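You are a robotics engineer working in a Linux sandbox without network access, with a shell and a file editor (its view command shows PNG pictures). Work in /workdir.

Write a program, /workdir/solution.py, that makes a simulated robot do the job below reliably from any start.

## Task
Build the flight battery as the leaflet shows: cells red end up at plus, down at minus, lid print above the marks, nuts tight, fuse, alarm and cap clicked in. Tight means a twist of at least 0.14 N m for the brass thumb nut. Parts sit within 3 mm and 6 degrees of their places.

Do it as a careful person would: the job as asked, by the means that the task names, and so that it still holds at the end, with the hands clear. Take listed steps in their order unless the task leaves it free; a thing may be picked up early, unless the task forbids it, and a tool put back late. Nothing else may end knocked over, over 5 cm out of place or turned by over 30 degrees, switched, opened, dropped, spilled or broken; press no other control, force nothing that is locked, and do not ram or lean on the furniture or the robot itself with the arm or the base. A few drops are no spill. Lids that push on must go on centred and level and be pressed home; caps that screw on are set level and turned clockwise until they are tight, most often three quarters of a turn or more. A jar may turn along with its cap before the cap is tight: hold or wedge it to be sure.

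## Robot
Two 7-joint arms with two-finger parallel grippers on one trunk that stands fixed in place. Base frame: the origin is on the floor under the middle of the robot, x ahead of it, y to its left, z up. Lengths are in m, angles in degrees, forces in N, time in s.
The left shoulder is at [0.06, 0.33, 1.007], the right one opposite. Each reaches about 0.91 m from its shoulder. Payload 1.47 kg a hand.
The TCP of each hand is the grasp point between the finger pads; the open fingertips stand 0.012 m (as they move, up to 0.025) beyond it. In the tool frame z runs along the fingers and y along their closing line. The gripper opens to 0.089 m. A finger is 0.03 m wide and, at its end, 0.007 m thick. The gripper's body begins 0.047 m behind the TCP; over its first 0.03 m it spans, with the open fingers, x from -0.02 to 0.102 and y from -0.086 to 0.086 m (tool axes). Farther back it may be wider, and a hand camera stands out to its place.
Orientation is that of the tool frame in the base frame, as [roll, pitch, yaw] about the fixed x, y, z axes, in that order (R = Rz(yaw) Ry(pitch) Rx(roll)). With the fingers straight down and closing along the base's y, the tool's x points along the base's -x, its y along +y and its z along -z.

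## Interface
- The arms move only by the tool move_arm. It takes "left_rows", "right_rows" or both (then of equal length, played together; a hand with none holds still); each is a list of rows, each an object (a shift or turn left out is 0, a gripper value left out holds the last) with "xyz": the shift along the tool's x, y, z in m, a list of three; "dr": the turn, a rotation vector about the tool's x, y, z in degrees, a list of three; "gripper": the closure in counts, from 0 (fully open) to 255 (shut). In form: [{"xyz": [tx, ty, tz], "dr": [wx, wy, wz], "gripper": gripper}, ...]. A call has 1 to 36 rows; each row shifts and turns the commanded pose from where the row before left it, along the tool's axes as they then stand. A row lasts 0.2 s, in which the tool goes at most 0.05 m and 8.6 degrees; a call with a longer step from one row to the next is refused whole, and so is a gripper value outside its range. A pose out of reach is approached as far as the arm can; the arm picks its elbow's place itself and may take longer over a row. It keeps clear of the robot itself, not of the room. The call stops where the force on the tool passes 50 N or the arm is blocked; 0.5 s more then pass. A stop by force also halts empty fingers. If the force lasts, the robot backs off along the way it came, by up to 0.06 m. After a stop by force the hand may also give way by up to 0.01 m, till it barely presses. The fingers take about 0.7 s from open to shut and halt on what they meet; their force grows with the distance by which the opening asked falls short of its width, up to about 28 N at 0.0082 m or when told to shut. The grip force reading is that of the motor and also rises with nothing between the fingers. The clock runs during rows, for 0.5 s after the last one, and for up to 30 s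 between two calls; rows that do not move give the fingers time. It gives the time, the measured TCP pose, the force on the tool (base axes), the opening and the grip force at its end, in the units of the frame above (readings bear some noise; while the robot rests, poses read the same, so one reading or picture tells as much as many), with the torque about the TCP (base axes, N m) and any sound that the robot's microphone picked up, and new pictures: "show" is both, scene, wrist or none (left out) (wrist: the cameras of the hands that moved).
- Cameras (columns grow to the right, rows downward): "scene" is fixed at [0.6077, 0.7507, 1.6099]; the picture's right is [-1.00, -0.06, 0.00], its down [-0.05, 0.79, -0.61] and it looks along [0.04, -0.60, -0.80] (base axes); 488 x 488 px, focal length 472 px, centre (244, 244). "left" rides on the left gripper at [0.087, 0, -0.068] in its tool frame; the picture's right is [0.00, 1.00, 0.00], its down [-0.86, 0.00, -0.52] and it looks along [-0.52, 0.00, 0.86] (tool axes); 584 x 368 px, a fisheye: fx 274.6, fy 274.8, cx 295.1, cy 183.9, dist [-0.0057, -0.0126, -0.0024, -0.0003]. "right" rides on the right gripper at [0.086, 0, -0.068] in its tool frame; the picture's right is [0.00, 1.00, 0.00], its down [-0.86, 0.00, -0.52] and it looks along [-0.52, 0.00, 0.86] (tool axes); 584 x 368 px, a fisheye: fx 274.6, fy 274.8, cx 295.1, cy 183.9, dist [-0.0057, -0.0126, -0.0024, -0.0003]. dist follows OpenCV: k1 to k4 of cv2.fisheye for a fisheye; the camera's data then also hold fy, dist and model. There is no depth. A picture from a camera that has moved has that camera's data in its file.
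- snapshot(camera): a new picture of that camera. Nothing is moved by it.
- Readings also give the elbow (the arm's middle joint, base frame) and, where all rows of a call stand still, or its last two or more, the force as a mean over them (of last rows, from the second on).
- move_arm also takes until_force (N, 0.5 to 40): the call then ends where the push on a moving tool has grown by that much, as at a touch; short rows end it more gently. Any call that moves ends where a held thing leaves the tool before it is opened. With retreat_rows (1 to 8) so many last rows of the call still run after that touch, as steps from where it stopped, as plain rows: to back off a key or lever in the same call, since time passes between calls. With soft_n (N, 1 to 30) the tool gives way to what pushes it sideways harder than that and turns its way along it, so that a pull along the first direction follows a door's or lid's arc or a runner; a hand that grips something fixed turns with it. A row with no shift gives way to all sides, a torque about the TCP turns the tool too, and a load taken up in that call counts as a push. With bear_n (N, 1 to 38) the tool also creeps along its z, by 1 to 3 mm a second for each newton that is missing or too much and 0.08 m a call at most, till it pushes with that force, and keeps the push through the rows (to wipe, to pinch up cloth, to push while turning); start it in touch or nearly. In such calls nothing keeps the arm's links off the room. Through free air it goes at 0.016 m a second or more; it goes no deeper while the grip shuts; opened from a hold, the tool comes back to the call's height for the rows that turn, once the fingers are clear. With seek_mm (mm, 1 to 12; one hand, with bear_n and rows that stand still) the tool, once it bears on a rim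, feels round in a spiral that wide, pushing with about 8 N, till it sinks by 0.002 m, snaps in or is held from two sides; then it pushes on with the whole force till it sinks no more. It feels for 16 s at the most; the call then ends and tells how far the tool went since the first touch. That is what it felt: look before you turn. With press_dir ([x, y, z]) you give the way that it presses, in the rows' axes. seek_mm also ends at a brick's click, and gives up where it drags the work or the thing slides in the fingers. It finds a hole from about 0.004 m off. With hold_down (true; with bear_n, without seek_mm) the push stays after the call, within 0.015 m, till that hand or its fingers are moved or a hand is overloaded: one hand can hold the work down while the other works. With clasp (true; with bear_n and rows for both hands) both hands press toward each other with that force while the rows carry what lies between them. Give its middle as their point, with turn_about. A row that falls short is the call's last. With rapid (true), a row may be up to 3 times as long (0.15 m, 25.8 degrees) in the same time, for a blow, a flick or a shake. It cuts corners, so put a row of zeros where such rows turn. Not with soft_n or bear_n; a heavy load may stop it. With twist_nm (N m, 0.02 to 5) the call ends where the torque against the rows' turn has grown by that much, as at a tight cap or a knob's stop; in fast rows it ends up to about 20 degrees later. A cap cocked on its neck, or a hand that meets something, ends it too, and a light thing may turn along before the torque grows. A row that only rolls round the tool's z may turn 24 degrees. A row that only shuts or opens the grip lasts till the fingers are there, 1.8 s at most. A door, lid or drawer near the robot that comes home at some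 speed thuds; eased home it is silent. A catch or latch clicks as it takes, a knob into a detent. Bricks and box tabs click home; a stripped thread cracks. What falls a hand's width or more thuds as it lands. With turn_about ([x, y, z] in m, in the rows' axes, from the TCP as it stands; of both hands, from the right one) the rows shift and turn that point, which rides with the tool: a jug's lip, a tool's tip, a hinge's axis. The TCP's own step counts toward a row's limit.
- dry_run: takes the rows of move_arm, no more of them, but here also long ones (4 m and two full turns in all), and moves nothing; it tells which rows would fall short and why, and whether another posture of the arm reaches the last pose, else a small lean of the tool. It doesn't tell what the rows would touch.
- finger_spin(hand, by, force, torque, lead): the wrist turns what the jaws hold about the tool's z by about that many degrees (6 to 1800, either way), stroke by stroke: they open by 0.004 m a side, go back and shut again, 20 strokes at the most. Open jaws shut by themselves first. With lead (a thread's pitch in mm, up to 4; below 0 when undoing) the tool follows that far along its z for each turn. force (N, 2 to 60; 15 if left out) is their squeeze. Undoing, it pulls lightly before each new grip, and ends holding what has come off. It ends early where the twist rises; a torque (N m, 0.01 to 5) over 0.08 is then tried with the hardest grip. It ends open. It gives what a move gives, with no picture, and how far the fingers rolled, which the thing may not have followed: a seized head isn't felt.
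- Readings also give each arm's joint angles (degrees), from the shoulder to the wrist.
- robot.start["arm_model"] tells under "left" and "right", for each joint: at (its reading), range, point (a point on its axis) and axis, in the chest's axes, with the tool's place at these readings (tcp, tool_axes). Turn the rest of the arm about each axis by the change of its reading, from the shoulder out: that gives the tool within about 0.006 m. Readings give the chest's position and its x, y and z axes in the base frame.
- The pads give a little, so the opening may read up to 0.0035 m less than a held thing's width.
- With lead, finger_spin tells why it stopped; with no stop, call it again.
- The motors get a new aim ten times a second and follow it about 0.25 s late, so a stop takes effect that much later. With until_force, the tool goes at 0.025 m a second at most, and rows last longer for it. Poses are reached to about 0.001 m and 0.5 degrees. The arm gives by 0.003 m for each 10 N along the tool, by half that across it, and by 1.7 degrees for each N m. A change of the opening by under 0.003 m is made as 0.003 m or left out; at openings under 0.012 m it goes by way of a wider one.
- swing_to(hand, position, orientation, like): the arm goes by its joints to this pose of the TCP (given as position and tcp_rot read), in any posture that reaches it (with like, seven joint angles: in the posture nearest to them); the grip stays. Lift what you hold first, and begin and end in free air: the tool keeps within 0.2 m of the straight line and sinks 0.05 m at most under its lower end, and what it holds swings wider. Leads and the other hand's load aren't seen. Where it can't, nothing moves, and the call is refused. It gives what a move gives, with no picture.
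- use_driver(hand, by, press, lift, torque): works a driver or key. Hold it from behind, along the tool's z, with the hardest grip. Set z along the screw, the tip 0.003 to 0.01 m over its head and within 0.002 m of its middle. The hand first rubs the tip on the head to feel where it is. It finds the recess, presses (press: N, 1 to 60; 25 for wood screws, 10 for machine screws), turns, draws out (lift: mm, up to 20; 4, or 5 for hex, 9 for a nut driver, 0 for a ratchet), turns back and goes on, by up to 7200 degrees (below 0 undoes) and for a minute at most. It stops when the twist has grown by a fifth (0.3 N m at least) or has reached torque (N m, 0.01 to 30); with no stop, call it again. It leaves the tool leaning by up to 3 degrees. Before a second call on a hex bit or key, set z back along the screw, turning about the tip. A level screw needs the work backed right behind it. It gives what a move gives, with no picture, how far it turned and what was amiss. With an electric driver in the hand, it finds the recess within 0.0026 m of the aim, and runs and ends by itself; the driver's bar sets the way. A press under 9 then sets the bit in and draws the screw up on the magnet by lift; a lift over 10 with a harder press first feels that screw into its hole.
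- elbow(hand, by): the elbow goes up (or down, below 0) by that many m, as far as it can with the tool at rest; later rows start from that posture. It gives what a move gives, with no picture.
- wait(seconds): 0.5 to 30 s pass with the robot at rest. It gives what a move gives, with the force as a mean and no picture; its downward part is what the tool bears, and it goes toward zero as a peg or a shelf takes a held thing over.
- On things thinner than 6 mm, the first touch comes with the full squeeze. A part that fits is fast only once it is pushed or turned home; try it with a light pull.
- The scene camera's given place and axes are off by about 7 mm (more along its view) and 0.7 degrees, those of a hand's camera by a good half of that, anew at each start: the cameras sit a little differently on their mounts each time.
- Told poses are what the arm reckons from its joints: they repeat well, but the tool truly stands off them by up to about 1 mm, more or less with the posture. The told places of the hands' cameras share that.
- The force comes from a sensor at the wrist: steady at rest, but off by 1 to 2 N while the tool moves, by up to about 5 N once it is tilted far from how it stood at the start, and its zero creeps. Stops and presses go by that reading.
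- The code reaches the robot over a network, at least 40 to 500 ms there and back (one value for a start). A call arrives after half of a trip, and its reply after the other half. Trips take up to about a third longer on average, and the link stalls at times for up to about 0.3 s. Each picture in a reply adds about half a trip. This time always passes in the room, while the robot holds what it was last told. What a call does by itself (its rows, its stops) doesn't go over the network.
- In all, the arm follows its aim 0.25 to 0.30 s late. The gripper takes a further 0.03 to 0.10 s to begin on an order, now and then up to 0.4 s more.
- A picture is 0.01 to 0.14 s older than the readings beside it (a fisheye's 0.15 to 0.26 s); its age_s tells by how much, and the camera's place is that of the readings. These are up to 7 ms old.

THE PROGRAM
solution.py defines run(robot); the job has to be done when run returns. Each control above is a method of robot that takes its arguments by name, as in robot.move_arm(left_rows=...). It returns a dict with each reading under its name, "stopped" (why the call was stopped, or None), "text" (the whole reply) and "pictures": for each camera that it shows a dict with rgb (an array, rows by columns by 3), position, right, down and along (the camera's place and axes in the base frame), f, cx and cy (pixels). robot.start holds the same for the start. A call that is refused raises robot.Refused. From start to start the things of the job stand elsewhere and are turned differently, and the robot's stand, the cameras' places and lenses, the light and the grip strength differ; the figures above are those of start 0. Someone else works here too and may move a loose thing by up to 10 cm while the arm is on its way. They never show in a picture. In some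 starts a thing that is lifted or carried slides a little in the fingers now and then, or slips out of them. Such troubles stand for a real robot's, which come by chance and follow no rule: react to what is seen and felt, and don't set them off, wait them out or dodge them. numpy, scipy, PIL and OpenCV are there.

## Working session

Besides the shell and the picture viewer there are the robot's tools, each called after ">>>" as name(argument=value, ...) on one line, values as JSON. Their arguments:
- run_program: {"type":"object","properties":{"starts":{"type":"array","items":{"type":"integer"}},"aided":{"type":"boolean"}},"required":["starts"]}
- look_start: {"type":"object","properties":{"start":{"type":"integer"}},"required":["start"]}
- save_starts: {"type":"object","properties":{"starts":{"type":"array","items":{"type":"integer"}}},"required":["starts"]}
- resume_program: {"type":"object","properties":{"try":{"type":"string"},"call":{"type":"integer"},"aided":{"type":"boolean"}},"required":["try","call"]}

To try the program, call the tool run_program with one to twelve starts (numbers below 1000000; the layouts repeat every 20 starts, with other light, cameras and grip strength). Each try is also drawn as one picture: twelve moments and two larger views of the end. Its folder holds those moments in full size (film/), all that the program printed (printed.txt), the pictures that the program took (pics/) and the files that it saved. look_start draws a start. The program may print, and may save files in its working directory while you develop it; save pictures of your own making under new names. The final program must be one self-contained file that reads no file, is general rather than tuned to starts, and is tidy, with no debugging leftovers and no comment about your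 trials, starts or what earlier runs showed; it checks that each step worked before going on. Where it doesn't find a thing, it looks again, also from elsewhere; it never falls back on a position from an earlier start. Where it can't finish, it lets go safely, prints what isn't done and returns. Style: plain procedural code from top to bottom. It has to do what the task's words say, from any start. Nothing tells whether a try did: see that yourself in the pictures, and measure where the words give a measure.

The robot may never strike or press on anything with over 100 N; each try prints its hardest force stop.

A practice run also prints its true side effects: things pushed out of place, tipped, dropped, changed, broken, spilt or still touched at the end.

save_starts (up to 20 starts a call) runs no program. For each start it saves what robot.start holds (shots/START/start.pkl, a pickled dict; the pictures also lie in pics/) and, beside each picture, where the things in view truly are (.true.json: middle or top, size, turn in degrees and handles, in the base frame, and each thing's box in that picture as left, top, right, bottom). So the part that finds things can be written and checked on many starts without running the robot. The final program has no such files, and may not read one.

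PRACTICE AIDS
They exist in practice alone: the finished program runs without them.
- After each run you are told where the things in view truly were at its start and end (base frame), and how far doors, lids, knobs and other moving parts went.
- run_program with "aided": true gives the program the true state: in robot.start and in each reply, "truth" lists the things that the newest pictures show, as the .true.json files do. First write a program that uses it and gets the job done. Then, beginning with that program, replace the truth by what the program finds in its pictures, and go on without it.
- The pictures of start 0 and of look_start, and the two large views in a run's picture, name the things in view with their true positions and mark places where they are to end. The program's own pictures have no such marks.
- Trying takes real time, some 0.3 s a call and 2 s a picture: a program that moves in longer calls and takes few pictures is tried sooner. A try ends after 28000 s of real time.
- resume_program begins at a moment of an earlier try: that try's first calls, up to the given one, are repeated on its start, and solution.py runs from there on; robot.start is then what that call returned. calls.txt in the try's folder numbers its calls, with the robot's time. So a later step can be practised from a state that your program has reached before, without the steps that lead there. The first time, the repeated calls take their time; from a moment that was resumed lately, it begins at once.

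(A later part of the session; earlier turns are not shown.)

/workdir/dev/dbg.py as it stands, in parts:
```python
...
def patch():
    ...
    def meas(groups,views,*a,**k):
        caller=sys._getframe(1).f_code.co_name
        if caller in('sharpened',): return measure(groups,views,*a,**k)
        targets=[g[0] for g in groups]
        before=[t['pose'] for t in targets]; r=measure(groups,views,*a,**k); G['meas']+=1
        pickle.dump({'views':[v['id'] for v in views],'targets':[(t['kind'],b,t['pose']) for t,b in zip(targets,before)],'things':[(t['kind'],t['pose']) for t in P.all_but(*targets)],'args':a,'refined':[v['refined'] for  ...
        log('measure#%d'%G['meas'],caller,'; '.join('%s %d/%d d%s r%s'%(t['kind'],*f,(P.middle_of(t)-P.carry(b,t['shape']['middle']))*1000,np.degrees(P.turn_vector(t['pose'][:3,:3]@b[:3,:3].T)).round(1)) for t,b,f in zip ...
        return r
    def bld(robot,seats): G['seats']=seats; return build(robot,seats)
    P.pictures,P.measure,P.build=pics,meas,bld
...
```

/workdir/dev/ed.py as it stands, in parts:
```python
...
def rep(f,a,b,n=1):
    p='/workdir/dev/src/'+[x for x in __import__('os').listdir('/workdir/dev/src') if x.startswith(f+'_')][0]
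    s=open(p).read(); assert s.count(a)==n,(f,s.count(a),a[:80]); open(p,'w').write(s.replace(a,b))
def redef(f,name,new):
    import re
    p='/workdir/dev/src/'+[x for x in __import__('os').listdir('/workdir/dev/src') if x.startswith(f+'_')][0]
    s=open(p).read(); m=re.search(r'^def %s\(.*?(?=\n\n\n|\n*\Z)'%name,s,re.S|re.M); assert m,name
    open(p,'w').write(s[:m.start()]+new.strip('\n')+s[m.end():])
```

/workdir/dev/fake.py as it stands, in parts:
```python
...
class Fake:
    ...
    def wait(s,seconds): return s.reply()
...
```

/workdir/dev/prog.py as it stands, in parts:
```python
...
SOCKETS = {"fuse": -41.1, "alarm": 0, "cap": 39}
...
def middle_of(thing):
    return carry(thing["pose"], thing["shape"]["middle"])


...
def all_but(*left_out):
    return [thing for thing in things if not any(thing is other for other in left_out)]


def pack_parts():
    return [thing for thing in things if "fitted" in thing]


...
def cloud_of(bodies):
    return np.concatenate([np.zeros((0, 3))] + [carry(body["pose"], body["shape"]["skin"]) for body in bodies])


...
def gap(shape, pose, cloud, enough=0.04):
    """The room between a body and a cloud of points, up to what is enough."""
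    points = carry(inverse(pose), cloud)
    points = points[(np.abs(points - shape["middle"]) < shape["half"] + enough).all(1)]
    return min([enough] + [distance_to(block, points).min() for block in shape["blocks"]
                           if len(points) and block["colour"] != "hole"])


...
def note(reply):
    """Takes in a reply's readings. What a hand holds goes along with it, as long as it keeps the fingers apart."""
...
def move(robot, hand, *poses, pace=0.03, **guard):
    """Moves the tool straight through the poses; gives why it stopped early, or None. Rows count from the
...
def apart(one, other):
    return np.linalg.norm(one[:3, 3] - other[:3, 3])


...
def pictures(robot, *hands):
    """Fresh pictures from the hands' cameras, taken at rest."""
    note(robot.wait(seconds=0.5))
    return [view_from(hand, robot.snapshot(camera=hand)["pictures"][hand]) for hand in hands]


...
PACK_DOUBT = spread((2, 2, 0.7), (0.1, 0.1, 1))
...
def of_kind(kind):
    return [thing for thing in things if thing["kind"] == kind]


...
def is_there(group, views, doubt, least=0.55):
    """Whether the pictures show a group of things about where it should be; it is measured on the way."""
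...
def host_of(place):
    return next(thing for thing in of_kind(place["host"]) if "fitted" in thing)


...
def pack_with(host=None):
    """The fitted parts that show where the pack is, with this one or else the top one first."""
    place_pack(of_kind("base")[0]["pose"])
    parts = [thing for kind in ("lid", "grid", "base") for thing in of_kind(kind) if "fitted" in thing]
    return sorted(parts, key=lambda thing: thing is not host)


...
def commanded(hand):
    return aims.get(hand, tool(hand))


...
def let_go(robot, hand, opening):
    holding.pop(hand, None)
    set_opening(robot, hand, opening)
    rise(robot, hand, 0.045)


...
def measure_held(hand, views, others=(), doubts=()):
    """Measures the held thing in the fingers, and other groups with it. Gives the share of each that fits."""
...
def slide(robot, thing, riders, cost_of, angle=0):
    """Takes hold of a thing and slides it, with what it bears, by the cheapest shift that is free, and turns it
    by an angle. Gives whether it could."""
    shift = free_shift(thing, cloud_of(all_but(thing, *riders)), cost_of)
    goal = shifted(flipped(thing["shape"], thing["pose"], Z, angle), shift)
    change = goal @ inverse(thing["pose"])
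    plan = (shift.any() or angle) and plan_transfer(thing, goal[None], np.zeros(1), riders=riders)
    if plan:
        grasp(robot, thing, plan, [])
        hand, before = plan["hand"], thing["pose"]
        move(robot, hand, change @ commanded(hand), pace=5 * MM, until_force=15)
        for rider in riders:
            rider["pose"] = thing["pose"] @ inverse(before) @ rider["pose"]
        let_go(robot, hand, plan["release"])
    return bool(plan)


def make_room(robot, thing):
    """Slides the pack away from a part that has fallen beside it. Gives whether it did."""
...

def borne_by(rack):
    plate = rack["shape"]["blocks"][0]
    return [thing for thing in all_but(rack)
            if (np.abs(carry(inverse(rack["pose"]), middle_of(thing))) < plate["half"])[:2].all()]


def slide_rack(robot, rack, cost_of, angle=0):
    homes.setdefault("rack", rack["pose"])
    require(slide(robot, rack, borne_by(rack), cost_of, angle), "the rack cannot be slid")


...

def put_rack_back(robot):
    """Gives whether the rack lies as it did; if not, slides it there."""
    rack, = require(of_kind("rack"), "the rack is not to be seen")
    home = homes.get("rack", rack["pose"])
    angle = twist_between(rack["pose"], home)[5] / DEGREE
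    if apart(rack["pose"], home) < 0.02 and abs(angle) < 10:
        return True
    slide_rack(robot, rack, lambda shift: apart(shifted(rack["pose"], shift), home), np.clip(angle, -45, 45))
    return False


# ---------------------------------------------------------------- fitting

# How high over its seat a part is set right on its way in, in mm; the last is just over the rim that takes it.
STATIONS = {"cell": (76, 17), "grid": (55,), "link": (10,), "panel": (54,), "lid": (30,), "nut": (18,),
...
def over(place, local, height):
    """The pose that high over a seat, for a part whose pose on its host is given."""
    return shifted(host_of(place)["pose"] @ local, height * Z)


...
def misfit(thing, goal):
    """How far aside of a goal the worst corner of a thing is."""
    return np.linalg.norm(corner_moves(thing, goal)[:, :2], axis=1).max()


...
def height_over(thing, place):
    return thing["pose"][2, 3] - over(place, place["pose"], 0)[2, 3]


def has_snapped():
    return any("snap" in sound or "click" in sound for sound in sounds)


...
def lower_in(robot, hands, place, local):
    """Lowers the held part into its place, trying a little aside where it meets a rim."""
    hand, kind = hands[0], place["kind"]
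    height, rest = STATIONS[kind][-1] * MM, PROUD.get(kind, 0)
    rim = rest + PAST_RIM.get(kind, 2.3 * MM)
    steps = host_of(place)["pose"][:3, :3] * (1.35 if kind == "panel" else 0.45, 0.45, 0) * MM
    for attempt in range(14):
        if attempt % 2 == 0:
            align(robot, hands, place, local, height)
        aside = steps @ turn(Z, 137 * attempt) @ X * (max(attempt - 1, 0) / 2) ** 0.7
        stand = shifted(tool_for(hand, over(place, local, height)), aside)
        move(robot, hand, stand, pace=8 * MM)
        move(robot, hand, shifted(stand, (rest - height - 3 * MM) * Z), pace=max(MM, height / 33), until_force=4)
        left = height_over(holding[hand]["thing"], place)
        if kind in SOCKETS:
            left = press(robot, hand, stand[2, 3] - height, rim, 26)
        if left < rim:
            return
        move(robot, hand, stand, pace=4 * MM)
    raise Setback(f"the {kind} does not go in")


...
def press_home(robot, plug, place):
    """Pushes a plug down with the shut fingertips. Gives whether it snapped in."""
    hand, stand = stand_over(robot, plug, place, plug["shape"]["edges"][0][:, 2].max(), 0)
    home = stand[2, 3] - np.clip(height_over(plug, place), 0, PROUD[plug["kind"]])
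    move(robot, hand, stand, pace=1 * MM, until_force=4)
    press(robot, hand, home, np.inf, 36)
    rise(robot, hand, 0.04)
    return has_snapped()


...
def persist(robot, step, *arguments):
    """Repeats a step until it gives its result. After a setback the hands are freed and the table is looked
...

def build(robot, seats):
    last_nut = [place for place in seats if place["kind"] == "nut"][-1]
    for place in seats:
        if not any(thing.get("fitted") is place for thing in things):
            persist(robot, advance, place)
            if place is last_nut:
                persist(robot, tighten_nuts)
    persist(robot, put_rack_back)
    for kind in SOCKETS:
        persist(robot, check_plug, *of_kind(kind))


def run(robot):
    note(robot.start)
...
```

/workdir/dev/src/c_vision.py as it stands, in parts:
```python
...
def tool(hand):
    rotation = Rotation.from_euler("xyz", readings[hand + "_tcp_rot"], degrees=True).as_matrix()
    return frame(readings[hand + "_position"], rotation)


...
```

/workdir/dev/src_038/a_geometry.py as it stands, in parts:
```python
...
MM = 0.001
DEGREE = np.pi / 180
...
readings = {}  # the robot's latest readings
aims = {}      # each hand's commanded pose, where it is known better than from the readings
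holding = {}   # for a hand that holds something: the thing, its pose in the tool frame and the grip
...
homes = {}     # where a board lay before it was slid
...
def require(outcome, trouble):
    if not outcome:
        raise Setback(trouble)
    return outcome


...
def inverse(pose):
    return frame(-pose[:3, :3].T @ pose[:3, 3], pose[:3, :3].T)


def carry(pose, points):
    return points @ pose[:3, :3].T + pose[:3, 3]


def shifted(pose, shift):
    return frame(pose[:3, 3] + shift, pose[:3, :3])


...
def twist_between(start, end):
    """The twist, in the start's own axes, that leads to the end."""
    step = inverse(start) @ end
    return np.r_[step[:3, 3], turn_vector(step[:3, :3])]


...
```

```bash
cd /workdir/dev; cat > /tmp/e1.py <<'EOF'
from ed import *
redef('g','press','''
def press(robot, hand, home, limit_at):
    """Pushes a plug down, harder step by step, till it snaps in or the force is at its limit for that height. The arm
    bends aside under the load and would tip the pack, so each step gives way to that. Gives how high over its home
    the tool got."""
    aim = commanded(hand)
    unloaded = np.array(note(robot.wait(seconds=0.5))[hand + "_contact_force"])
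    for _ in range(40):
        force, height = readings[hand + "_contact_force"] - unloaded, tool(hand)[2, 3] - home
        if has_snapped() or force[2] > limit_at(height) or height < -2.5 * MM:
            break
        aims[hand], aim = aim, shifted(aim, np.r_[0.25 * force[:2], -1.2] * MM)
        move(robot, hand, aim)
    aims[hand] = aim
    move(robot, hand, tool(hand), pace=3 * MM)
    return height


def push_in(robot, hands, place, local, home, rim):
    """Presses the held plug, gently while it may be on its socket's rim. Gives whether it has snapped in,
    or is at least felt and seen to stand in the socket."""
    thing, inside = holding[hands[0]]["thing"], rim - 1.5 * MM
    left = press(robot, hands[0], home, lambda height: 9 if height > rim else 20 if height > inside else 26)
    if has_snapped() or left > inside:
        return has_snapped()
    measure_held(hands[0], pictures(robot, *hands), [pack_with(host_of(place))], [PACK_DOUBT])
    return misfit(thing, over(place, local, 0)) < 3 * MM and height_over(thing, place) < rim
''')
rep('g','''        left = height_over(holding[hand]["thing"], place)
        if kind in SOCKETS:
            left = press(robot, hand, stand[2, 3] - height, rim, 26)
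        if left < rim:
            return
''','''        if (push_in(robot, hands, place, local, stand[2, 3] - height, rim) if kind in SOCKETS
                else height_over(holding[hand]["thing"], place) < rim):
            return
''')
rep('g','press(robot, hand, home, np.inf, 36)','press(robot, hand, home, lambda height: 36)')
redef('g','borne_by','''
def borne_by(rack):
    plate = rack["shape"]["blocks"][0]
    return [thing for thing in all_but(rack, *pack_parts())
            if (np.abs(carry(inverse(rack["pose"]), middle_of(thing))) < plate["half"])[:2].all()]
''')
redef('g','put_rack_back','''
def put_rack_back(robot):
    """Gives whether the rack lies as it did, or nearly where something is in its way. If not, slides it there,
    or slides the pack out of that place."""
    rack, = require(of_kind("rack"), "the rack is not to be seen")
    home = homes.get("rack", rack["pose"])
    angle = twist_between(rack["pose"], home)[5] / DEGREE
    room = gap(rack["shape"], home, cloud_of(all_but(rack, *borne_by(rack))))
    if apart(rack["pose"], home) < (0.02 if room > 5 * MM else 0.04) and abs(angle) < 10:
        return True
    if gap(rack["shape"], home, cloud_of(pack_parts())) > 5 * MM or not make_room(robot, {**rack, "pose": home}):
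        slide_rack(robot, rack, lambda shift: apart(shifted(rack["pose"], shift), home), np.clip(angle, -45, 45))
    return False
''')
redef('g','build','''
def build(robot, seats):
    for kind, places in groupby(seats, key=lambda place: place["kind"]):
        for place in places:
            persist(robot, advance, place)
        if kind == "panel":
            persist(robot, put_rack_back)
        elif kind == "nut":
            persist(robot, tighten_nuts)
    for kind in SOCKETS:
        persist(robot, check_plug, *of_kind(kind))
    persist(robot, put_rack_back)
''')
rep('f','''        let_go(robot, hand, plan["release"])
    return bool(plan)
''','''        let_go(robot, hand, plan["release"])
        require(is_there([thing, *riders], pictures(robot, hand), PACK_DOUBT, 0.45), f"the {thing['kind']} went astray")
    return bool(plan)
''')
EOF
PYTHONPATH=. python3 /tmp/e1.py; head -32 src/a_geometry.py; grep -n "def pack_parts" -A12 src/*.py; sed -n 1,60p dbg.py | cut -c1-220; cat fake.py | cut -c1-200
```

```text
"""Builds the flight battery: finds each part with the hand cameras, then fits it."""
from contextlib import suppress
from functools import lru_cache, partial
from itertools import product

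import cv2
import numpy as np
from scipy import ndimage
from scipy.spatial.transform import Rotation

MM = 0.001
DEGREE = np.pi / 180
TABLE = 0.740  # its height
FRONT = 0.51   # the least x that is safely on it
X, Y, Z = np.eye(3)
HANDS = ("left", "right")
OTHER = {"left": "right", "right": "left"}

readings = {}  # the robot's latest readings
aims = {}      # each hand's commanded pose, where it is known better than from the readings
holding = {}   # for a hand that holds something: the thing, its pose in the tool frame and the grip
mounts = {}    # each camera's offset from its told place
whites = {}    # how each camera sees the table's grey
things = []    # all that has been found; a part of the pack has its seat under "fitted"
homes = {}     # where a board lay before it was slid
sounds = []    # what has been heard since a part was last taken
shunned = []   # the plans that have been tried in vain on the present part


class Setback(Exception):
    """A step that has not worked."""

src/b_shapes.py:133:def pack_parts():
src/b_shapes.py-134-    return [thing for thing in things if "fitted" in thing]
src/b_shapes.py-135-
src/b_shapes.py-136-
src/b_shapes.py-137-def stands_level(kind):
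src/b_shapes.py-138-    return kind in (*BOARDS, "base") or kind.startswith("pack")
src/b_shapes.py-139-
src/b_shapes.py-140-
src/b_shapes.py-141-def over_pack(points):
src/b_shapes.py-142-    """Which points lie over the pack's outline, once it has been begun."""
src/b_shapes.py-143-    found = np.zeros(points.shape[:-1], bool)
src/b_shapes.py-144-    for base in pack_parts():
src/b_shapes.py-145-        if base["kind"] == "base":
# development wrapper: tracing, saved pictures with the model's state, checkpoints for resume_program
import os; os.environ['OMP_NUM_THREADS']=os.environ['OPENBLAS_NUM_THREADS']='1'
import sys,pickle,time,shutil,traceback,json,resource
import numpy as np, cv2
cv2.setNumThreads(1)
import prog as P
np.set_printoptions(precision=2,suppress=True,linewidth=200)
G={'calls':0,'depth':0,'view':0,'meas':0,'seats':None}
def log(*a):
    G['f'].write('%4d %4.0f '%(G['calls'],P.readings.get('time',0))+' '*G['depth']+' '.join(str(x) for x in a)+'\n'); G['f'].flush()
def fmt(x):
    if isinstance(x,dict):
        if 'shape' in x and 'pose' in x:
            R=x['pose'][:3,:3]; return '%s%s up%s yaw%.1f'%(x['kind'],np.round(P.middle_of(x)*1000,1),np.round(R[2],2),np.degrees(np.arctan2(R[1,0],R[0,0])))+(' m%.2f f%.2f'%(x['match'],x['fit']) if 'match' in x else '')
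        if 'grip' in x: g=x['grip']; return 'plan(%s c%.1f %s place lean %d open %d/%d)'%(x['hand'],x['cost'],'XYZ'[g['axis'].argmax()],P.angle_between(-(x['goal']@g['pose'])[:3,2],P.Z),x['opening']*1000,x['release']*100
        if 'host' in x: return 'seat(%s %s)'%(x['kind'],np.round(x['pose'][:3,3]*1000))
        return '{}'
    if isinstance(x,np.ndarray):
        if x.shape==(4,4): return 'P%s z%s x%s'%(np.round(x[:3,3]*1000,1),np.round(x[:3,2],2),np.round(x[:3,0],2))
        return str(x.tolist() if x.size<7 and x.dtype==int else np.round(x,4).tolist()) if x.size<7 else 'arr'
    if isinstance(x,(list,tuple)): return '['+','.join(fmt(y) for y in x[:7])+']'
    if isinstance(x,(float,np.floating)): return '%.4f'%x
    if isinstance(x,(str,bool,int,np.bool_)) or x is None: return str(x)
    return ''
class Robot:
    def __init__(s,r): s.r=r; s.Refused=r.Refused; s.start=r.start
    def __getattr__(s,n):
        def call(**kw):
            G['calls']+=1
            try: r=getattr(s.r,n)(**kw)
            except s.r.Refused as e:
                G['calls']-=1; log('REFUSED',n,str(e)[:30],P.joints(kw['hand']).round() if 'like' in kw else '',np.round(kw.get('like',0))); raise
            if n=='swing_to': open('swings.txt','a').write('%s %s %s %s\n'%(kw['hand'] in P.holding,P.joints(kw['hand']).round(),np.round(kw['like']),np.round(r[kw['hand']+'_joint angles'])))
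            if n!='snapshot':
                h=kw.get('hand') or ('left' if 'left_rows' in kw else 'right')
                extra=[l for l in r['text'].split('\n') if l and not l.startswith(('left_','right_','chest','time')) and 'joints allow' not in l]
                if r['stopped'] or extra or abs(r[h+'_contact_force'][2])>5 or 'until_force' in kw or 'bear_n' in kw or n=='finger_spin' or 'gripper' in (kw.get(h+'_rows') or [{}])[0]:
                    log('.',n,h,np.round(np.array(r[h+'_position'])*1000,1),'F',r[h+'_contact_force'],'T',r[h+'_wrist_torque'],'w%.1f'%(r[h+'_gripper_width']*1000),(r['stopped'] or '').replace('the force on the tool chan
            return r
        return call
def strip(t): return {k:v for k,v in t.items() if k!='shape'}
def trace(name,enter=True):
    f=getattr(P,name)
    def g(*a,**k):
        s='%s(%s)'%(name,' '.join(x for x in (fmt(x) for x in a) if x and x not in('{}',) and not x.startswith('[{}')))
        if name in CHECK: checkpoint(name,a)
        if enter: log('>',s)
        G['depth']+=1; t0=time.process_time()
        try: r=f(*a,**k)
        except P.Setback as e:
            if not hasattr(e,'seen'): e.seen=1; log('SETBACK',name,e)
            raise
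        finally: G['depth']-=1
        log('<',name if enter else s,'=',fmt(r),'%.0fs'%(time.process_time()-t0) if time.process_time()-t0>2 else '')
        return r
    setattr(P,name,g)
CHECK=('advance','free_hands','insert','bring_base_near','find_marks','tighten_nuts','make_fast')
def checkpoint(name,a):
    shapes=[t.pop('shape') for t in P.things]
    try: pickle.dump({'things':P.things,'holding':P.holding,'mounts':P.mounts,'whites':P.whites,'readings':P.readings,'aims':P.aims,'homes':P.homes,'sounds':P.sounds,'seats':G['seats'],'name':name,'args':a[1:]},open('sta
# kinematics-only harness: real planning code, perfect vision, synthetic layouts (seed>=20) or the cached ones (<20)
import os; os.environ['OMP_NUM_THREADS']=os.environ['OPENBLAS_NUM_THREADS']='1'
import sys,pickle,time,traceback,collections,numpy as np,cv2
cv2.setNumThreads(1)
import prog as P, dbg
from prog import *
S0={k:v for k,v in pickle.load(open('/workdir/shots/0/start.pkl','rb')).items() if k!='pictures'}
def cached(n): return [new_thing(k,p) for k,p in pickle.load(open('cache/things%d.pkl'%n,'rb'))]
def yawed(spot,yaw): return frame(spot,turn(Z,yaw))@frame(-np.array(spot))
def free(t):
    c=carry(t['pose'],t['shape']['corners']); m=middle_of(t)
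    return c[:,0].min()>0.484 and c[:,0].max()<(0.9 if is_small(t) else 1.0) and m[0]<0.9 and np.abs(c[:,1]).max()<0.62 and gap(t['shape'],t['pose'],(lambda q:q[q[:,2]>c[:,2].min()+0.002])(cloud_of(th
def flat_on(t):
    c=carry(t['pose'],t['shape']['corners'])
    for b in things:
        if b['kind'] in BOARDS:
            e=(np.abs(carry(inverse(b['pose']),c)[:,:2])-b['shape']['blocks'][0]['half'][:2]).max(1)
            if e.min()<0.002 and e.max()>0 and (t['kind']=='base' or e.mean()>-0.01) or t['kind']=='base' and e.min()<0.004: return False
    return True
def layout(seed):
    rng=np.random.default_rng(seed); things.clear(); c=rng.uniform(-0.17,0.2)
    if seed<20: things[:]=cached(seed); [ground(t) for t in things]; return
    R,L=cached(rng.integers(20)),cached(rng.integers(20))
    for src,kind,y in((R,'tray',0.55*c-0.28),(L,'rack',0.5*c+0.28)):
        b=[t for t in src if t['kind']==kind][0]
        new=frame((rng.uniform(0.655,0.745),y+rng.uniform(-0.035,0.035),TABLE),turn(Z,-90+rng.uniform(-16,16)))
        for t in src: t['pose']=new@inverse(b['pose'])@t['pose'] if t is not b else t['pose']
        b['pose']=new; things.append(b)
    things.append(new_thing('leaflet',frame((rng.uniform(0.9,0.97),c,TABLE),turn(Z,rng.uniform(-10,10)))@frame(rotation=turn(Y,30))))
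    rack=of_kind('rack')[0]; loose=[]
    for t in L:
        loc=carry(inverse(rack['pose']),middle_of(t))*1000
        held=t['kind']=='cell' and min(np.hypot(loc[0]-x,loc[1]-y) for x in(-60,0,60) for y in(-110,-45))<5
        if t['kind']=='panel' or held: things.append(t)
        elif t['kind']=='cell': loose.append(t)
    base=new_thing('base',frame((rng.uniform(0.6,0.71),0.6*c+0.02+rng.uniform(-0.03,0.03),TABLE),turn(Z,rng.uniform(0,360))))
    for t in [base]+[t for k in('lid','grid','fuse','alarm','cap','link','nut') for t in R if t['kind']==k]+loose:
        p0=t['pose']; m=middle_of(t)
        if t['kind']=='alarm' and m[1]>0.2: p0=shifted(p0,middle_of(things[0])-m); m=middle_of(things[0])
        for k in range(400):
            p=p0 if k==0 and rng.random()<0.5 else shifted(yawed(m,rng.uniform(0,360))@p0,np.r_[rng.uniform(-1,1,2)*((0.02 if t is base else 0.08)+0.0005*k),0])
            t['pose']=settled(t['shape'],p)
            if free(t) and flat_on(t): break
        else: raise Exception('no place')
        things.append(t)
class Fake:
    class Refused(Exception): pass
    def __init__(s): s.start=dict(S0); s.r=dict(S0); s.hits=collections.Counter(); s.calls=0
    def put(s,h,a,pose=None):
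        p=chain(h,a[None])[0][0] if pose is None else pose
        s.r[h+'_joint angles']=list(a); s.r[h+'_position']=list(p[:3,3]); s.r[h+'_tcp_rot']=list(Rotation.from_matrix(p[:3,:3]).as_euler('xyz',degrees=True))
    def check(s,h,A,poses,w):
        cloud=obstacles(h); who=[f.name for f in traceback.extract_stack() if f.filename.endswith('prog.py') and f.name not in('move','swing','travel','<genexpr>','set_opening','feel_way')][-1]
        if who in('drag','tilt_in','press_home'): return
        sh=hand_shape(round(w/MM))
        for a,p in zip(A,poses):
            for what,g,lim in(('hand',min(gap(sh,p,cloud,0.002),height_of(sh,p)),-2*MM),('arm',arm_gap(h,a,cloud),-0.015),
                ('held',gap(holding[h]['thing']['shape'],p@holding[h]['pose'],cloud,0.002) if h in holding and who not in('slide','pick') else 1,-2.5*MM)):
                if g<lim and not(what=='held' and STEP[0] in('grid','lid','nut') and who in('lower_in','insert','offer','align')): key='%s:%s:%s'%(what,who,STEP[0]); s.hits[key]=max(s.hits[key],round(
    def reply(s,stopped=None): s.calls+=1; return {**s.r,'stopped':stopped}
    def wait(s,seconds): return s.reply()
    def move_arm(s,left_rows=None,right_rows=None,**kw):
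        h='left' if left_rows else 'right'; rows=left_rows or right_rows; p=tool(h); a=joints(h)
        if 'gripper' in rows[0]:
            w=np.interp(rows[0]['gripper'],(0,64,128,192,220,255),(88.8,66.8,44,22.1,12,0))*MM
            if sys._getframe(2).f_code.co_name=='grasp' and w<shunned[-1]['grip']['width'] and shunned[-1]['grip']['width']<=OPEN+MM and abs(w-squeeze_of(shunned[-1]['grip']))<MM: w=shunned[-1]['grip'
            s.r[h+'_gripper_width']=w; s.check(h,[a],[p],w); return s.reply()
        poses=[]
        for r in rows: p=p@twisted(np.r_[r['xyz'],np.radians(r['dr'])]); poses.append(p)
        A=[]; poses=poses[::-1][::2][::-1]
        for p in poses:
            (b,),(ok,)=solve_joints(h,p[None],a[None])
            if not ok and apart(chain(h,b[None])[0][0],p)>0.004: s.hits['short:%s:%s'%(sys._getframe(2).f_code.co_name,STEP[0])]+=1; s.put(h,b); return s.reply()
            a=b; A.append(a)
        s.check(h,A,poses,s.r[h+'_gripper_width']); s.put(h,a,poses[-1]); return s.reply()
    def swing_to(s,hand,position,orientation,like):
        s.put(hand,np.array(like),frame(position,Rotation.from_euler('xyz',orientation,degrees=True).as_matrix())); return s.reply()
    def finger_spin(s,**kw): return s.reply('rose to the torque')
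STEP=['']; EV=[]
def patch():
    P.pictures=lambda robot,*hands:[{'camera':tool(h)@CAMERA,'hand':h} for h in hands]
    P.measure=lambda groups,*a,**k:np.full((len(groups),2),100.)
    P.expect=P.follow_studs=lambda *a:None; P.is_there=P.calibrate=lambda *a:True
    P.thing_near=lambda kind,views,spot,g:{'pose':g[0],'match':1,'fit':1}
    P.take_stock=lambda robot,aside:P.look_over_table(robot,aside)
    P.read_marks=lambda base,views:[1,0,1,0,1,0]
    P.measure_held=lambda hand,views,others=(),doubts=():np.ones(2)
    def sits(thing,place,*a): thing['pose']=over(place,place['pose'],0); return True
    P.sits=sits; P.press=lambda *a:sounds.append('snap') or 0
    def lower(robot,hands,place,local): move(robot,hands[0],tool_for(hands[0],over(place,local,STATIONS[place['kind']][-1]*MM))); move(robot,hands[0],tool_for(hands[0],over(place,local,PROUD.get(place
    P.lower_in=lower
    sd=P.set_down
    def set_down(robot,hand,goal,release):
        t=holding[hand]['thing']; sd(robot,hand,goal,release); t['pose']=settled(t['shape'],t['pose'])
    P.set_down=set_down
    def wrap(n,f):
        def g(*a,**k):
            if n=='advance': STEP[0]=a[1]['kind']
            elif n!='require': EV.append('%s:%s'%(n,STEP[0]))
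            try: return f(*a,**k)
            except Setback as e:
                if not hasattr(e,'seen'): e.seen=1; EV.append('!'+str(e))
                raise
        setattr(P,n,g)
    for n in('advance','require','transfer','hand_over','drag','make_room'): wrap(n,getattr(P,n))
def one(seed):
    for d in(readings,aims,holding,homes,mounts): d.clear()
    readings.update(S0); layout(seed); r=Fake(); EV.clear(); STEP[0]='start'; t0=time.time(); mounts.update(left=np.eye(4),right=np.eye(4))
    try: P.run(r)
    except Exception: print(traceback.format_exc()[-500:])
    ev=collections.Counter(EV); b=of_kind('base')[0]['pose']
    print(seed,'%.0fs'%(time.time()-t0),'%.2f,%.2f,%d'%(*b[:2,3],np.degrees(np.arctan2(b[1,0],b[0,0]))%180),' '.join(k.replace('transfer:','')+('x%d'%n if n>1 else '') for k,n in ev.items() if k!='tra
if __name__=='__main__':
    patch()
    for seed in eval(sys.argv[1]): one(seed)
```

```bash
cd /workdir/dev; sed -i 's/^from itertools import product$/from itertools import groupby, product/' src/a_geometry.py
python3 - <<'EOF'
s=open('dbg.py').read()
s=s.replace("if caller in('sharpened',): return","caller='measure_held' if caller=='fitted_shares' else caller\n        if caller in('sharpened','follow_slide'): return")
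s=s.replace("G['seats']=seats; return build(robot,seats)","G['seats']=seats; return build(robot,[s for s in seats if not any(t.get('fitted') is s for t in P.things)])")
open('dbg.py','w').write(s)
EOF
echo " -push_in" >> trace.txt; ./build.sh; awk 'length>120' prog.py; python3 -m pyflakes prog.py 2>&1 | head; timeout 500 python3 fake.py "[9]"; ./full.sh; cat ../solution.py
```

```text
python3.13: No module named pyflakes
9 100s 0.61,0.00,89 link nutx2 
import sys; sys.path.insert(0,'/workdir/dev')
import dbg
def run(robot): dbg.run(robot)
```

>>> run_program(starts=[811,818,809,808,800,802,803,807,812,815])

```text
start 811: the program ran to its end; ended at 2501 s after 1289 calls; force stops 0; side effects: none; picture: runs/039_start811/film.png
truly, at the start (base frame, m): pack base middle [0.684, -0.04, 0.8], turned 12.0 degrees; blue cell middle [0.511, 0.325, 0.775], turned 117.0 degrees; blue cell middle [0.555, 0.173, 0.783], turned -88.0 degrees; blue cell middle [0.62, 0.175, 0.783], turned -88.0 degrees; blue cell middle [0.618, 0.235, 0.783], turned -88.0 degrees; blue cell middle [0.557, 0.113, 0.783], turned -88.0 degrees; blue cell middle [0.622, 0.115, 0.783], turned -88.0 degrees; side panel middle [0.711, 0.178, 0.793], turned -88.0 degrees; side panel middle [0.781, 0.18, 0.793], turned -88.0 degrees; cell grid middle [0.77, -0.286, 0.76], turned -89.0 degrees; copper link middle [0.53, 0.017, 0.748], turned 30.0 degrees; copper link middle [0.536, -0.11, 0.748], turned 5.0 degrees; copper link middle [0.507, -0.236, 0.748], turned 106.0 degrees; pack lid middle [0.895, -0.337, 0.75], turned 90.0 degrees; brass thumb nut middle [0.608, -0.323, 0.755], turned -87.0 degrees; brass thumb nut middle [0.512, -0.394, 0.747], turned -45.0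 degrees
truly, at the end (base frame, m): pack base middle [0.625, -0.044, 0.8], turned 90.0 degrees; blue cell middle [0.625, -0.106, 0.781], turned 87.0 degrees; side panel middle [0.642, -0.045, 0.791], turned -90.0 degrees; side panel middle [0.609, -0.044, 0.791], turned -90.0 degrees; cell grid middle [0.625, -0.044, 0.823], turned -90.0 degrees; pack lid middle [0.626, -0.044, 0.846], turned 90.0 degrees; brass thumb nut middle [0.625, 0.045, 0.855], turned -101.0 degrees; brass thumb nut middle [0.625, -0.133, 0.855], turned -109.0 degrees; dust cap middle [0.626, -0.005, 0.861], turned -90.0 degrees; fittings board middle [0.719, -0.287, 0.748], turned -89.0 degrees

start 818: the program ran to its end; ended at 3128 s after 1689 calls; force stops 0; side effects: none; picture: runs/039_start818/film.png
truly, at the start (base frame, m): pack base middle [0.7, 0.149, 0.8], turned -19.0 degrees; blue cell middle [0.595, 0.479, 0.783], turned -165.0 degrees; blue cell middle [0.596, 0.376, 0.783], turned -90.0 degrees; blue cell middle [0.661, 0.377, 0.783], turned -90.0 degrees; blue cell middle [0.661, 0.437, 0.783], turned -90.0 degrees; blue cell middle [0.549, 0.195, 0.775], turned -142.0 degrees; blue cell middle [0.661, 0.317, 0.783], turned -90.0 degrees; side panel middle [0.752, 0.377, 0.793], turned -90.0 degrees; side panel middle [0.822, 0.377, 0.793], turned -90.0 degrees; cell grid middle [0.76, -0.399, 0.76], turned 101.0 degrees; copper link middle [0.601, 0.023, 0.748], turned 41.0 degrees; copper link middle [0.618, -0.088, 0.748], turned 45.0 degrees; copper link middle [0.783, 0.02, 0.748], turned -2.0 degrees; pack lid middle [0.829, -0.265, 0.758], turned -87.0 degrees; brass thumb nut middle [0.596, -0.116, 0.747], turned 72.0 degrees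; brass thumb nut middle [0.498, -0.214, 0.747], turned -90.0 degrees
truly, at the end (base frame, m): pack base middle [0.595, 0.015, 0.8], turned 49.0 degrees; blue cell middle [0.554, -0.032, 0.781], turned -153.0 degrees; side panel middle [0.608, 0.005, 0.791], turned -131.0 degrees; cell grid middle [0.596, 0.015, 0.823], turned -131.0 degrees; pack lid middle [0.596, 0.015, 0.846], turned 49.0 degrees; brass thumb nut middle [0.654, 0.082, 0.855], turned -143.0 degrees; brass thumb nut middle [0.536, -0.052, 0.855], turned -171.0 degrees; blade fuse middle [0.568, -0.016, 0.862], turned 49.0 degrees; voltage alarm middle [0.596, 0.015, 0.864], turned 49.0 degrees; dust cap middle [0.621, 0.044, 0.861], turned -132.0 degrees; cell rack middle [0.706, 0.377, 0.755], turned -90.0 degrees

start 809: the program ran to its end; ended at 2665 s after 1235 calls; force stops 0; side effects: none; picture: runs/039_start809/film.png
truly, at the start (base frame, m): pack base middle [0.69, 0.041, 0.8], turned -136.0 degrees; blue cell middle [0.667, 0.501, 0.775], turned -67.0 degrees; blue cell middle [0.62, 0.284, 0.783], turned -80.0 degrees; blue cell middle [0.683, 0.296, 0.783], turned -80.0 degrees; blue cell middle [0.673, 0.355, 0.783], turned -80.0 degrees; blue cell middle [0.63, 0.225, 0.783], turned -80.0 degrees; blue cell middle [0.694, 0.237, 0.783], turned -80.0 degrees; side panel middle [0.773, 0.313, 0.793], turned -80.0 degrees; side panel middle [0.842, 0.325, 0.793], turned -80.0 degrees; cell grid middle [0.695, -0.291, 0.76], turned -91.0 degrees; copper link middle [0.527, 0.074, 0.748], turned -36.0 degrees; copper link middle [0.621, -0.434, 0.745], turned 2.0 degrees; copper link middle [0.766, -0.072, 0.748], turned -9.0 degrees; pack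 lid middle [0.76, -0.292, 0.758], turned -91.0 degrees; brass thumb nut middle [0.524, -0.052, 0.747], turned -52.0 degrees; brass thumb nut middle [0.504, -0.362, 0.755], turned 119.0 degrees
truly, at the end (base frame, m): pack base middle [0.61, -0.001, 0.8], turned -89.0 degrees; side panel middle [0.594, -0.003, 0.791], turned -89.0 degrees; cell grid middle [0.609, -0.001, 0.823], turned -89.0 degrees; pack lid middle [0.61, -0.001, 0.846], turned -89.0 degrees; brass thumb nut middle [0.611, -0.09, 0.855], turned -16.0 degrees; brass thumb nut middle [0.608, 0.088, 0.855], turned 45.0 degrees; blade fuse middle [0.609, 0.04, 0.862], turned 91.0 degrees; voltage alarm middle [0.61, -0.001, 0.864], turned 90.0 degrees; dust cap middle [0.61, -0.04, 0.861], turned 91.0 degrees; fittings board middle [0.647, -0.29, 0.748], turned -91.0 degrees; cell rack middle [0.727, 0.304, 0.755], turned -79.0 degrees

start 808: the program ran to its end; ended at 2541 s after 1227 calls; force stops 0; side effects: none; picture: runs/039_start808/film.png
truly, at the start (base frame, m): pack base middle [0.652, 0.135, 0.8], turned -92.0 degrees; blue cell middle [0.635, 0.456, 0.783], turned 42.0 degrees; blue cell middle [0.621, 0.37, 0.783], turned -85.0 degrees; blue cell middle [0.686, 0.376, 0.783], turned -85.0 degrees; blue cell middle [0.68, 0.436, 0.783], turned -85.0 degrees; blue cell middle [0.609, 0.282, 0.783], turned -180.0 degrees; blue cell middle [0.691, 0.317, 0.783], turned -85.0 degrees; side panel middle [0.776, 0.385, 0.793], turned -85.0 degrees; side panel middle [0.846, 0.392, 0.793], turned -85.0 degrees; cell grid middle [0.746, -0.227, 0.76], turned -91.0 degrees; copper link middle [0.727, 0.157, 0.748], turned 126.0 degrees; copper link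 middle [0.592, -0.4, 0.748], turned -10.0 degrees; copper link middle [0.722, -0.075, 0.756], turned -111.0 degrees; pack lid middle [0.902, -0.223, 0.755], turned -164.0 degrees; brass thumb nut middle [0.605, -0.074, 0.755], turned 85.0 degrees; brass thumb nut middle [0.56, -0.265, 0.755], turned -137.0 degrees
truly, at the end (base frame, m): pack base middle [0.567, 0.017, 0.8], turned -111.0 degrees; blue cell middle [0.544, -0.042, 0.781], turned -61.0 degrees; side panel middle [0.582, 0.011, 0.791], turned -111.0 degrees; cell grid middle [0.567, 0.016, 0.823], turned -112.0 degrees; pack lid middle [0.567, 0.016, 0.846], turned -112.0 degrees; brass thumb nut middle [0.535, -0.066, 0.855], turned -161.0 degrees; brass thumb nut middle [0.6, 0.099, 0.855], turned 85.0 degrees; blade fuse middle [0.582, 0.054, 0.862], turned 68.0 degrees; voltage alarm middle [0.567, 0.016, 0.864], turned -112.0 degrees; dust cap middle [0.552, -0.02, 0.862], turned 68.0 degrees; cell rack middle [0.731, 0.381, 0.755], turned -85.0 degrees

start 800: the program ran to its end; ended at 1803 s after 1148 calls; force stops 0; side effects: none; picture: runs/039_start800/film.png
truly, at the start (base frame, m): pack base middle [0.683, 0.018, 0.8], turned -68.0 degrees; blue cell middle [0.625, 0.528, 0.775], turned 42.0 degrees; blue cell middle [0.558, 0.271, 0.783], turned -96.0 degrees; blue cell middle [0.623, 0.264, 0.783], turned -96.0 degrees; blue cell middle [0.629, 0.324, 0.783], turned -96.0 degrees; blue cell middle [0.552, 0.211, 0.783], turned -96.0 degrees; blue cell middle [0.617, 0.205, 0.783], turned -96.0 degrees; side panel middle [0.713, 0.255, 0.793], turned -96.0 degrees; side panel middle [0.783, 0.249, 0.793], turned -96.0 degrees; cell grid middle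 [0.74, -0.294, 0.76], turned -92.0 degrees; copper link middle [0.699, -0.125, 0.748], turned -2.0 degrees; copper link middle [0.52, 0.017, 0.748], turned 70.0 degrees; copper link middle [0.495, -0.24, 0.748], turned 99.0 degrees; pack lid middle [0.854, -0.308, 0.756], turned 111.0 degrees; brass thumb nut middle [0.605, -0.338, 0.755], turned -132.0 degrees; brass thumb nut middle [0.546, -0.423, 0.75], turned -2.0 degrees
truly, at the end (base frame, m): pack base middle [0.612, 0.002, 0.8], turned -90.0 degrees; blue cell middle [0.611, -0.061, 0.781], turned -66.0 degrees; side panel middle [0.628, 0.001, 0.791], turned -90.0 degrees; side panel middle [0.596, 0.002, 0.791], turned -90.0 degrees; cell grid middle [0.612, 0.002, 0.823], turned -90.0 degrees; copper link middle [0.612, -0.048, 0.824], turned -90.0 degrees; copper link middle [0.611, 0.002, 0.824], turned 90.0 degrees; copper link middle [0.612, 0.052, 0.824], turned 89.0 degrees; pack lid middle [0.669, -0.033, 0.75], turned 90.0 degrees; brass thumb nut middle [0.607, -0.338, 0.755], turned -132.0 degrees; brass thumb nut middle [0.546, -0.423, 0.75], turned -2.0 degrees; blade fuse middle [0.652, -0.381, 0.752], turned 94.0 degrees; voltage alarm middle [0.684, -0.233, 0.755], turned 130.0 degrees; dust cap middle [0.675, -0.279, 0.754], turned -117.0 degrees; fittings board middle [0.692, -0.292, 0.748], turned -92.0 degrees; cell rack middle [0.668, 0.26, 0.755], turned -96.0 degrees
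Not done: there is no clear way to set a part down. Still to fit: 1 lid, 1 fuse, 1 cap, 2 nut, 1 alarm.

start 802: the program ran to its end; ended at 3125 s after 1773 calls; force stops 0; side effects: pack nut0 on the floor; picture: runs/039_start802/film.png
truly, at the start (base frame, m): pack base middle [0.633, 0.082, 0.8], turned -27.0 degrees; blue cell middle [0.634, 0.525, 0.775], turned -120.0 degrees; blue cell middle [0.572, 0.285, 0.783], turned -84.0 degrees; blue cell middle [0.637, 0.292, 0.783], turned -84.0 degrees; blue cell middle [0.63, 0.352, 0.783], turned -84.0 degrees; blue cell middle [0.548, 0.229, 0.783], turned -8.0 degrees; blue cell middle [0.643, 0.233, 0.783], turned -84.0 degrees; side panel middle [0.727, 0.302, 0.793], turned -84.0 degrees; side panel middle [0.796, 0.309, 0.793], turned -84.0 degrees; cell grid middle [0.723, -0.384, 0.76], turned 103.0 degrees; copper link middle [0.592, -0.406, 0.748], turned -77.0 degrees; copper link middle [0.564, -0.277, 0.756], turned -39.0 degrees; copper link middle [0.849, -0.281, 0.748], turned 53.0 degrees; pack lid middle [0.795, -0.25, 0.758], turned -90.0 degrees; brass thumb nut middle [0.524, -0.132, 0.747], turned -63.0 degrees; brass thumb nut middle [0.498, -0.256, 0.747], turned -77.0 degrees
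truly, at the end (base frame, m): pack base middle [0.551, 0.001, 0.8], turned -88.0 degrees; side panel middle [0.536, 0.001, 0.791], turned -88.0 degrees; side panel middle [0.567, 0.001, 0.791], turned -88.0 degrees; cell grid middle [0.552, 0.001, 0.823], turned 92.0 degrees; pack lid middle [0.552, 0.001, 0.846], turned -88.0 degrees; brass thumb nut middle [0.549, 0.09, 0.857], turned 36.0 degrees; blade fuse middle [0.654, -0.301, 0.752], turned -164.0 degrees; voltage alarm middle [0.7, -0.15, 0.755], turned -120.0 degrees; dust cap middle [0.654, -0.239, 0.754], turned -89.0 degrees; cell rack middle [0.681, 0.297, 0.755], turned -84.0 degrees; fittings board middle [0.68, -0.25, 0.748], turned -90.0 degrees
Not done: no camera gets near the nut. Still to fit: 1 fuse, 1 cap, 1 nut, 1 alarm.

start 803: the program ran to its end; ended at 2919 s after 1557 calls; force stops 0; side effects: pack cell4 on the floor; picture: runs/039_start803/film.png
truly, at the start (base frame, m): pack base middle [0.706, -0.051, 0.8], turned 3.0 degrees; blue cell middle [0.685, 0.402, 0.775], turned 64.0 degrees; blue cell middle [0.57, 0.24, 0.783], turned -90.0 degrees; blue cell middle [0.635, 0.24, 0.783], turned -90.0 degrees; blue cell middle [0.635, 0.3, 0.783], turned -90.0 degrees; blue cell middle [0.628, 0.062, 0.775], turned 98.0 degrees; blue cell middle [0.635, 0.18, 0.783], turned -90.0 degrees; side panel middle [0.726, 0.24, 0.793], turned -90.0 degrees; side panel middle [0.796, 0.24, 0.793], turned -90.0 degrees; cell grid middle [0.791, -0.36, 0.76], turned -85.0 degrees; copper link middle [0.68, -0.506, 0.753], turned 41.0 degrees; copper link middle [0.552, -0.046, 0.748], turned 148.0 degrees; copper link middle [0.658, -0.137, 0.748], turned 1.0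 degrees; pack lid middle [0.856, -0.354, 0.758], turned -85.0 degrees; brass thumb nut middle [0.53, -0.258, 0.747], turned 135.0 degrees; brass thumb nut middle [0.643, -0.436, 0.755], turned 90.0 degrees
truly, at the end (base frame, m): pack base middle [0.63, -0.009, 0.8], turned 95.0 degrees; blue cell middle [0.633, -0.047, 0.781], turned 121.0 degrees; blue cell middle [0.624, 0.053, 0.781], turned -55.0 degrees; blue cell middle [0.631, -0.022, 0.781], turned -170.0 degrees; blue cell middle [0.629, 0.003, 0.781], turned -55.0 degrees; blue cell middle [0.293, -0.113, 0.011], turned -93.0 degrees; blue cell middle [0.626, 0.028, 0.781], turned -100.0 degrees; side panel middle [0.726, 0.24, 0.793], turned -90.0 degrees; side panel middle [0.796, 0.24, 0.793], turned -90.0 degrees; cell grid middle [0.791, -0.36, 0.76], turned -85.0 degrees; copper link middle [0.68, -0.506, 0.753], turned 41.0 degrees; copper link middle [0.552, -0.046, 0.748], turned 148.0 degrees; copper link middle [0.658, -0.137, 0.748], turned 1.0 degrees; pack lid middle [0.856, -0.354, 0.758], turned -85.0 degrees; brass thumb nut middle [0.53, -0.258, 0.747], turned 135.0 degrees; brass thumb nut middle [0.643, -0.436, 0.755], turned 90.0 degrees
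Not done: no loose cell is to be seen. Still to fit: 1 lid, 2 panel, 1 cell, 1 grid, 1 fuse, 1 cap, 3 link, 2 nut, 1 alarm.

start 807: the program ran to its end; ended at 2788 s after 1474 calls; force stops 0; side effects: none; picture: runs/039_start807/film.png
truly, at the start (base frame, m): pack base middle [0.623, 0.088, 0.8], turned 177.0 degrees; blue cell middle [0.567, 0.409, 0.75], turned -94.0 degrees; blue cell middle [0.634, 0.339, 0.783], turned -96.0 degrees; blue cell middle [0.699, 0.332, 0.783], turned -96.0 degrees; blue cell middle [0.705, 0.392, 0.783], turned -96.0 degrees; blue cell middle [0.581, 0.172, 0.775], turned 56.0 degrees; blue cell middle [0.692, 0.272, 0.783], turned -96.0 degrees; side panel middle [0.789, 0.323, 0.793], turned -96.0 degrees; side panel middle [0.859, 0.316, 0.793], turned -96.0 degrees; cell grid middle [0.753, -0.211, 0.76], turned -78.0 degrees; copper link middle [0.547, -0.098, 0.745], turned 32.0 degrees; copper link middle [0.595, -0.031, 0.748], turned -4.0 degrees; copper link middle [0.573, -0.367, 0.753], turned -119.0 degrees; pack lid middle [0.817, -0.198, 0.758], turned -78.0 degrees; brass thumb nut middle [0.51, -0.253, 0.747], turned 177.0 degrees; brass thumb nut middle [0.567, -0.313, 0.75], turned -70.0 degrees
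truly, at the end (base frame, m): pack base middle [0.613, 0.0, 0.8], turned 130.0 degrees; blue cell middle [0.654, -0.048, 0.781], turned 36.0 degrees; side panel middle [0.6, -0.01, 0.791], turned -50.0 degrees; cell grid middle [0.613, 0.0, 0.823], turned -50.0 degrees; pack lid middle [0.613, 0.0, 0.846], turned 130.0 degrees; brass thumb nut middle [0.67, -0.068, 0.855], turned 99.0 degrees; brass thumb nut middle [0.556, 0.068, 0.855], turned -87.0 degrees; blade fuse middle [0.64, -0.031, 0.862], turned 130.0 degrees; voltage alarm middle [0.613, 0.0, 0.864], turned 130.0 degrees; dust cap middle [0.588, 0.03, 0.861], turned 130.0 degrees

start 812: the program ran to its end; ended at 2367 s after 1266 calls; force stops 0; side effects: none; picture: runs/039_start812/film.png
truly, at the start (base frame, m): pack base middle [0.715, 0.141, 0.8], turned -4.0 degrees; blue cell middle [0.605, 0.482, 0.783], turned -74.0 degrees; blue cell middle [0.583, 0.388, 0.783], turned -106.0 degrees; blue cell middle [0.646, 0.371, 0.783], turned -106.0 degrees; blue cell middle [0.662, 0.428, 0.783], turned -106.0 degrees; blue cell middle [0.567, 0.33, 0.783], turned -106.0 degrees; blue cell middle [0.63, 0.313, 0.783], turned -106.0 degrees; side panel middle [0.733, 0.346, 0.793], turned -106.0 degrees; side panel middle [0.801, 0.327, 0.793], turned -106.0 degrees; cell grid middle [0.746, -0.128, 0.76], turned -86.0 degrees; copper link middle [0.877, -0.107, 0.748], turned -80.0 degrees; copper link middle [0.542, -0.259, 0.753], turned 27.0 degrees; copper link middle [0.553, -0.027, 0.756], turned -82.0 degrees; pack lid middle [0.811, -0.123, 0.758], turned -86.0 degrees; brass thumb nut middle [0.507, -0.034, 0.747], turned 122.0 degrees; brass thumb nut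 middle [0.606, -0.17, 0.755], turned -83.0 degrees
truly, at the end (base frame, m): pack base middle [0.611, 0.088, 0.8], turned -51.0 degrees; side panel middle [0.598, 0.079, 0.791], turned -51.0 degrees; side panel middle [0.624, 0.098, 0.791], turned -51.0 degrees; cell grid middle [0.611, 0.088, 0.823], turned -51.0 degrees; pack lid middle [0.611, 0.088, 0.846], turned -51.0 degrees; brass thumb nut middle [0.555, 0.157, 0.855], turned 47.0 degrees; brass thumb nut middle [0.667, 0.02, 0.855], turned -97.0 degrees; blade fuse middle [0.585, 0.12, 0.862], turned -51.0 degrees; voltage alarm middle [0.611, 0.088, 0.864], turned 129.0 degrees; dust cap middle [0.636, 0.058, 0.861], turned 129.0 degrees; cell rack middle [0.689, 0.359, 0.755], turned -106.0 degrees

start 815: the program ran to its end; ended at 2985 s after 1646 calls; force stops 0; side effects: none; picture: runs/039_start815/film.png
truly, at the start (base frame, m): pack base middle [0.653, -0.015, 0.8], turned 170.0 degrees; blue cell middle [0.515, 0.333, 0.75], turned -72.0 degrees; blue cell middle [0.619, 0.255, 0.783], turned -75.0 degrees; blue cell middle [0.705, 0.289, 0.783], turned 99.0 degrees; blue cell middle [0.666, 0.33, 0.783], turned -75.0 degrees; blue cell middle [0.634, 0.197, 0.783], turned -75.0 degrees; blue cell middle [0.697, 0.213, 0.783], turned -75.0 degrees; side panel middle [0.769, 0.295, 0.793], turned -75.0 degrees; side panel middle [0.837, 0.312, 0.793], turned -75.0 degrees; cell grid middle [0.703, -0.429, 0.76], turned -88.0 degrees; copper link middle [0.733, -0.111, 0.748], turned -103.0 degrees; copper link middle [0.525, -0.294, 0.754], turned 17.0 degrees; copper link middle [0.708, -0.182, 0.748], turned 91.0 degrees; pack lid middle [0.795, -0.35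, 0.758], turned -90.0 degrees; brass thumb nut middle [0.592, -0.112, 0.747], turned 57.0 degrees; brass thumb nut middle [0.56, -0.39, 0.755], turned 180.0 degrees
truly, at the end (base frame, m): pack base middle [0.608, 0.032, 0.8], turned 90.0 degrees; blue cell middle [0.608, -0.03, 0.781], turned -102.0 degrees; side panel middle [0.591, 0.033, 0.791], turned -90.0 degrees; side panel middle [0.624, 0.033, 0.791], turned -90.0 degrees; cell grid middle [0.608, 0.032, 0.823], turned -90.0 degrees; pack lid middle [0.608, 0.032, 0.846], turned 90.0 degrees; brass thumb nut middle [0.608, 0.121, 0.855], turned 87.0 degrees; brass thumb nut middle [0.608, -0.057, 0.855], turned 117.0 degrees; blade fuse middle [0.608, -0.009, 0.862], turned 90.0 degrees; voltage alarm middle [0.608, 0.032, 0.864], turned 90.0 degrees; dust cap middle [0.608, 0.071, 0.861], turned 90.0 degrees; fittings board middle [0.68, -0.35, 0.748], turned -90.0 degrees
```

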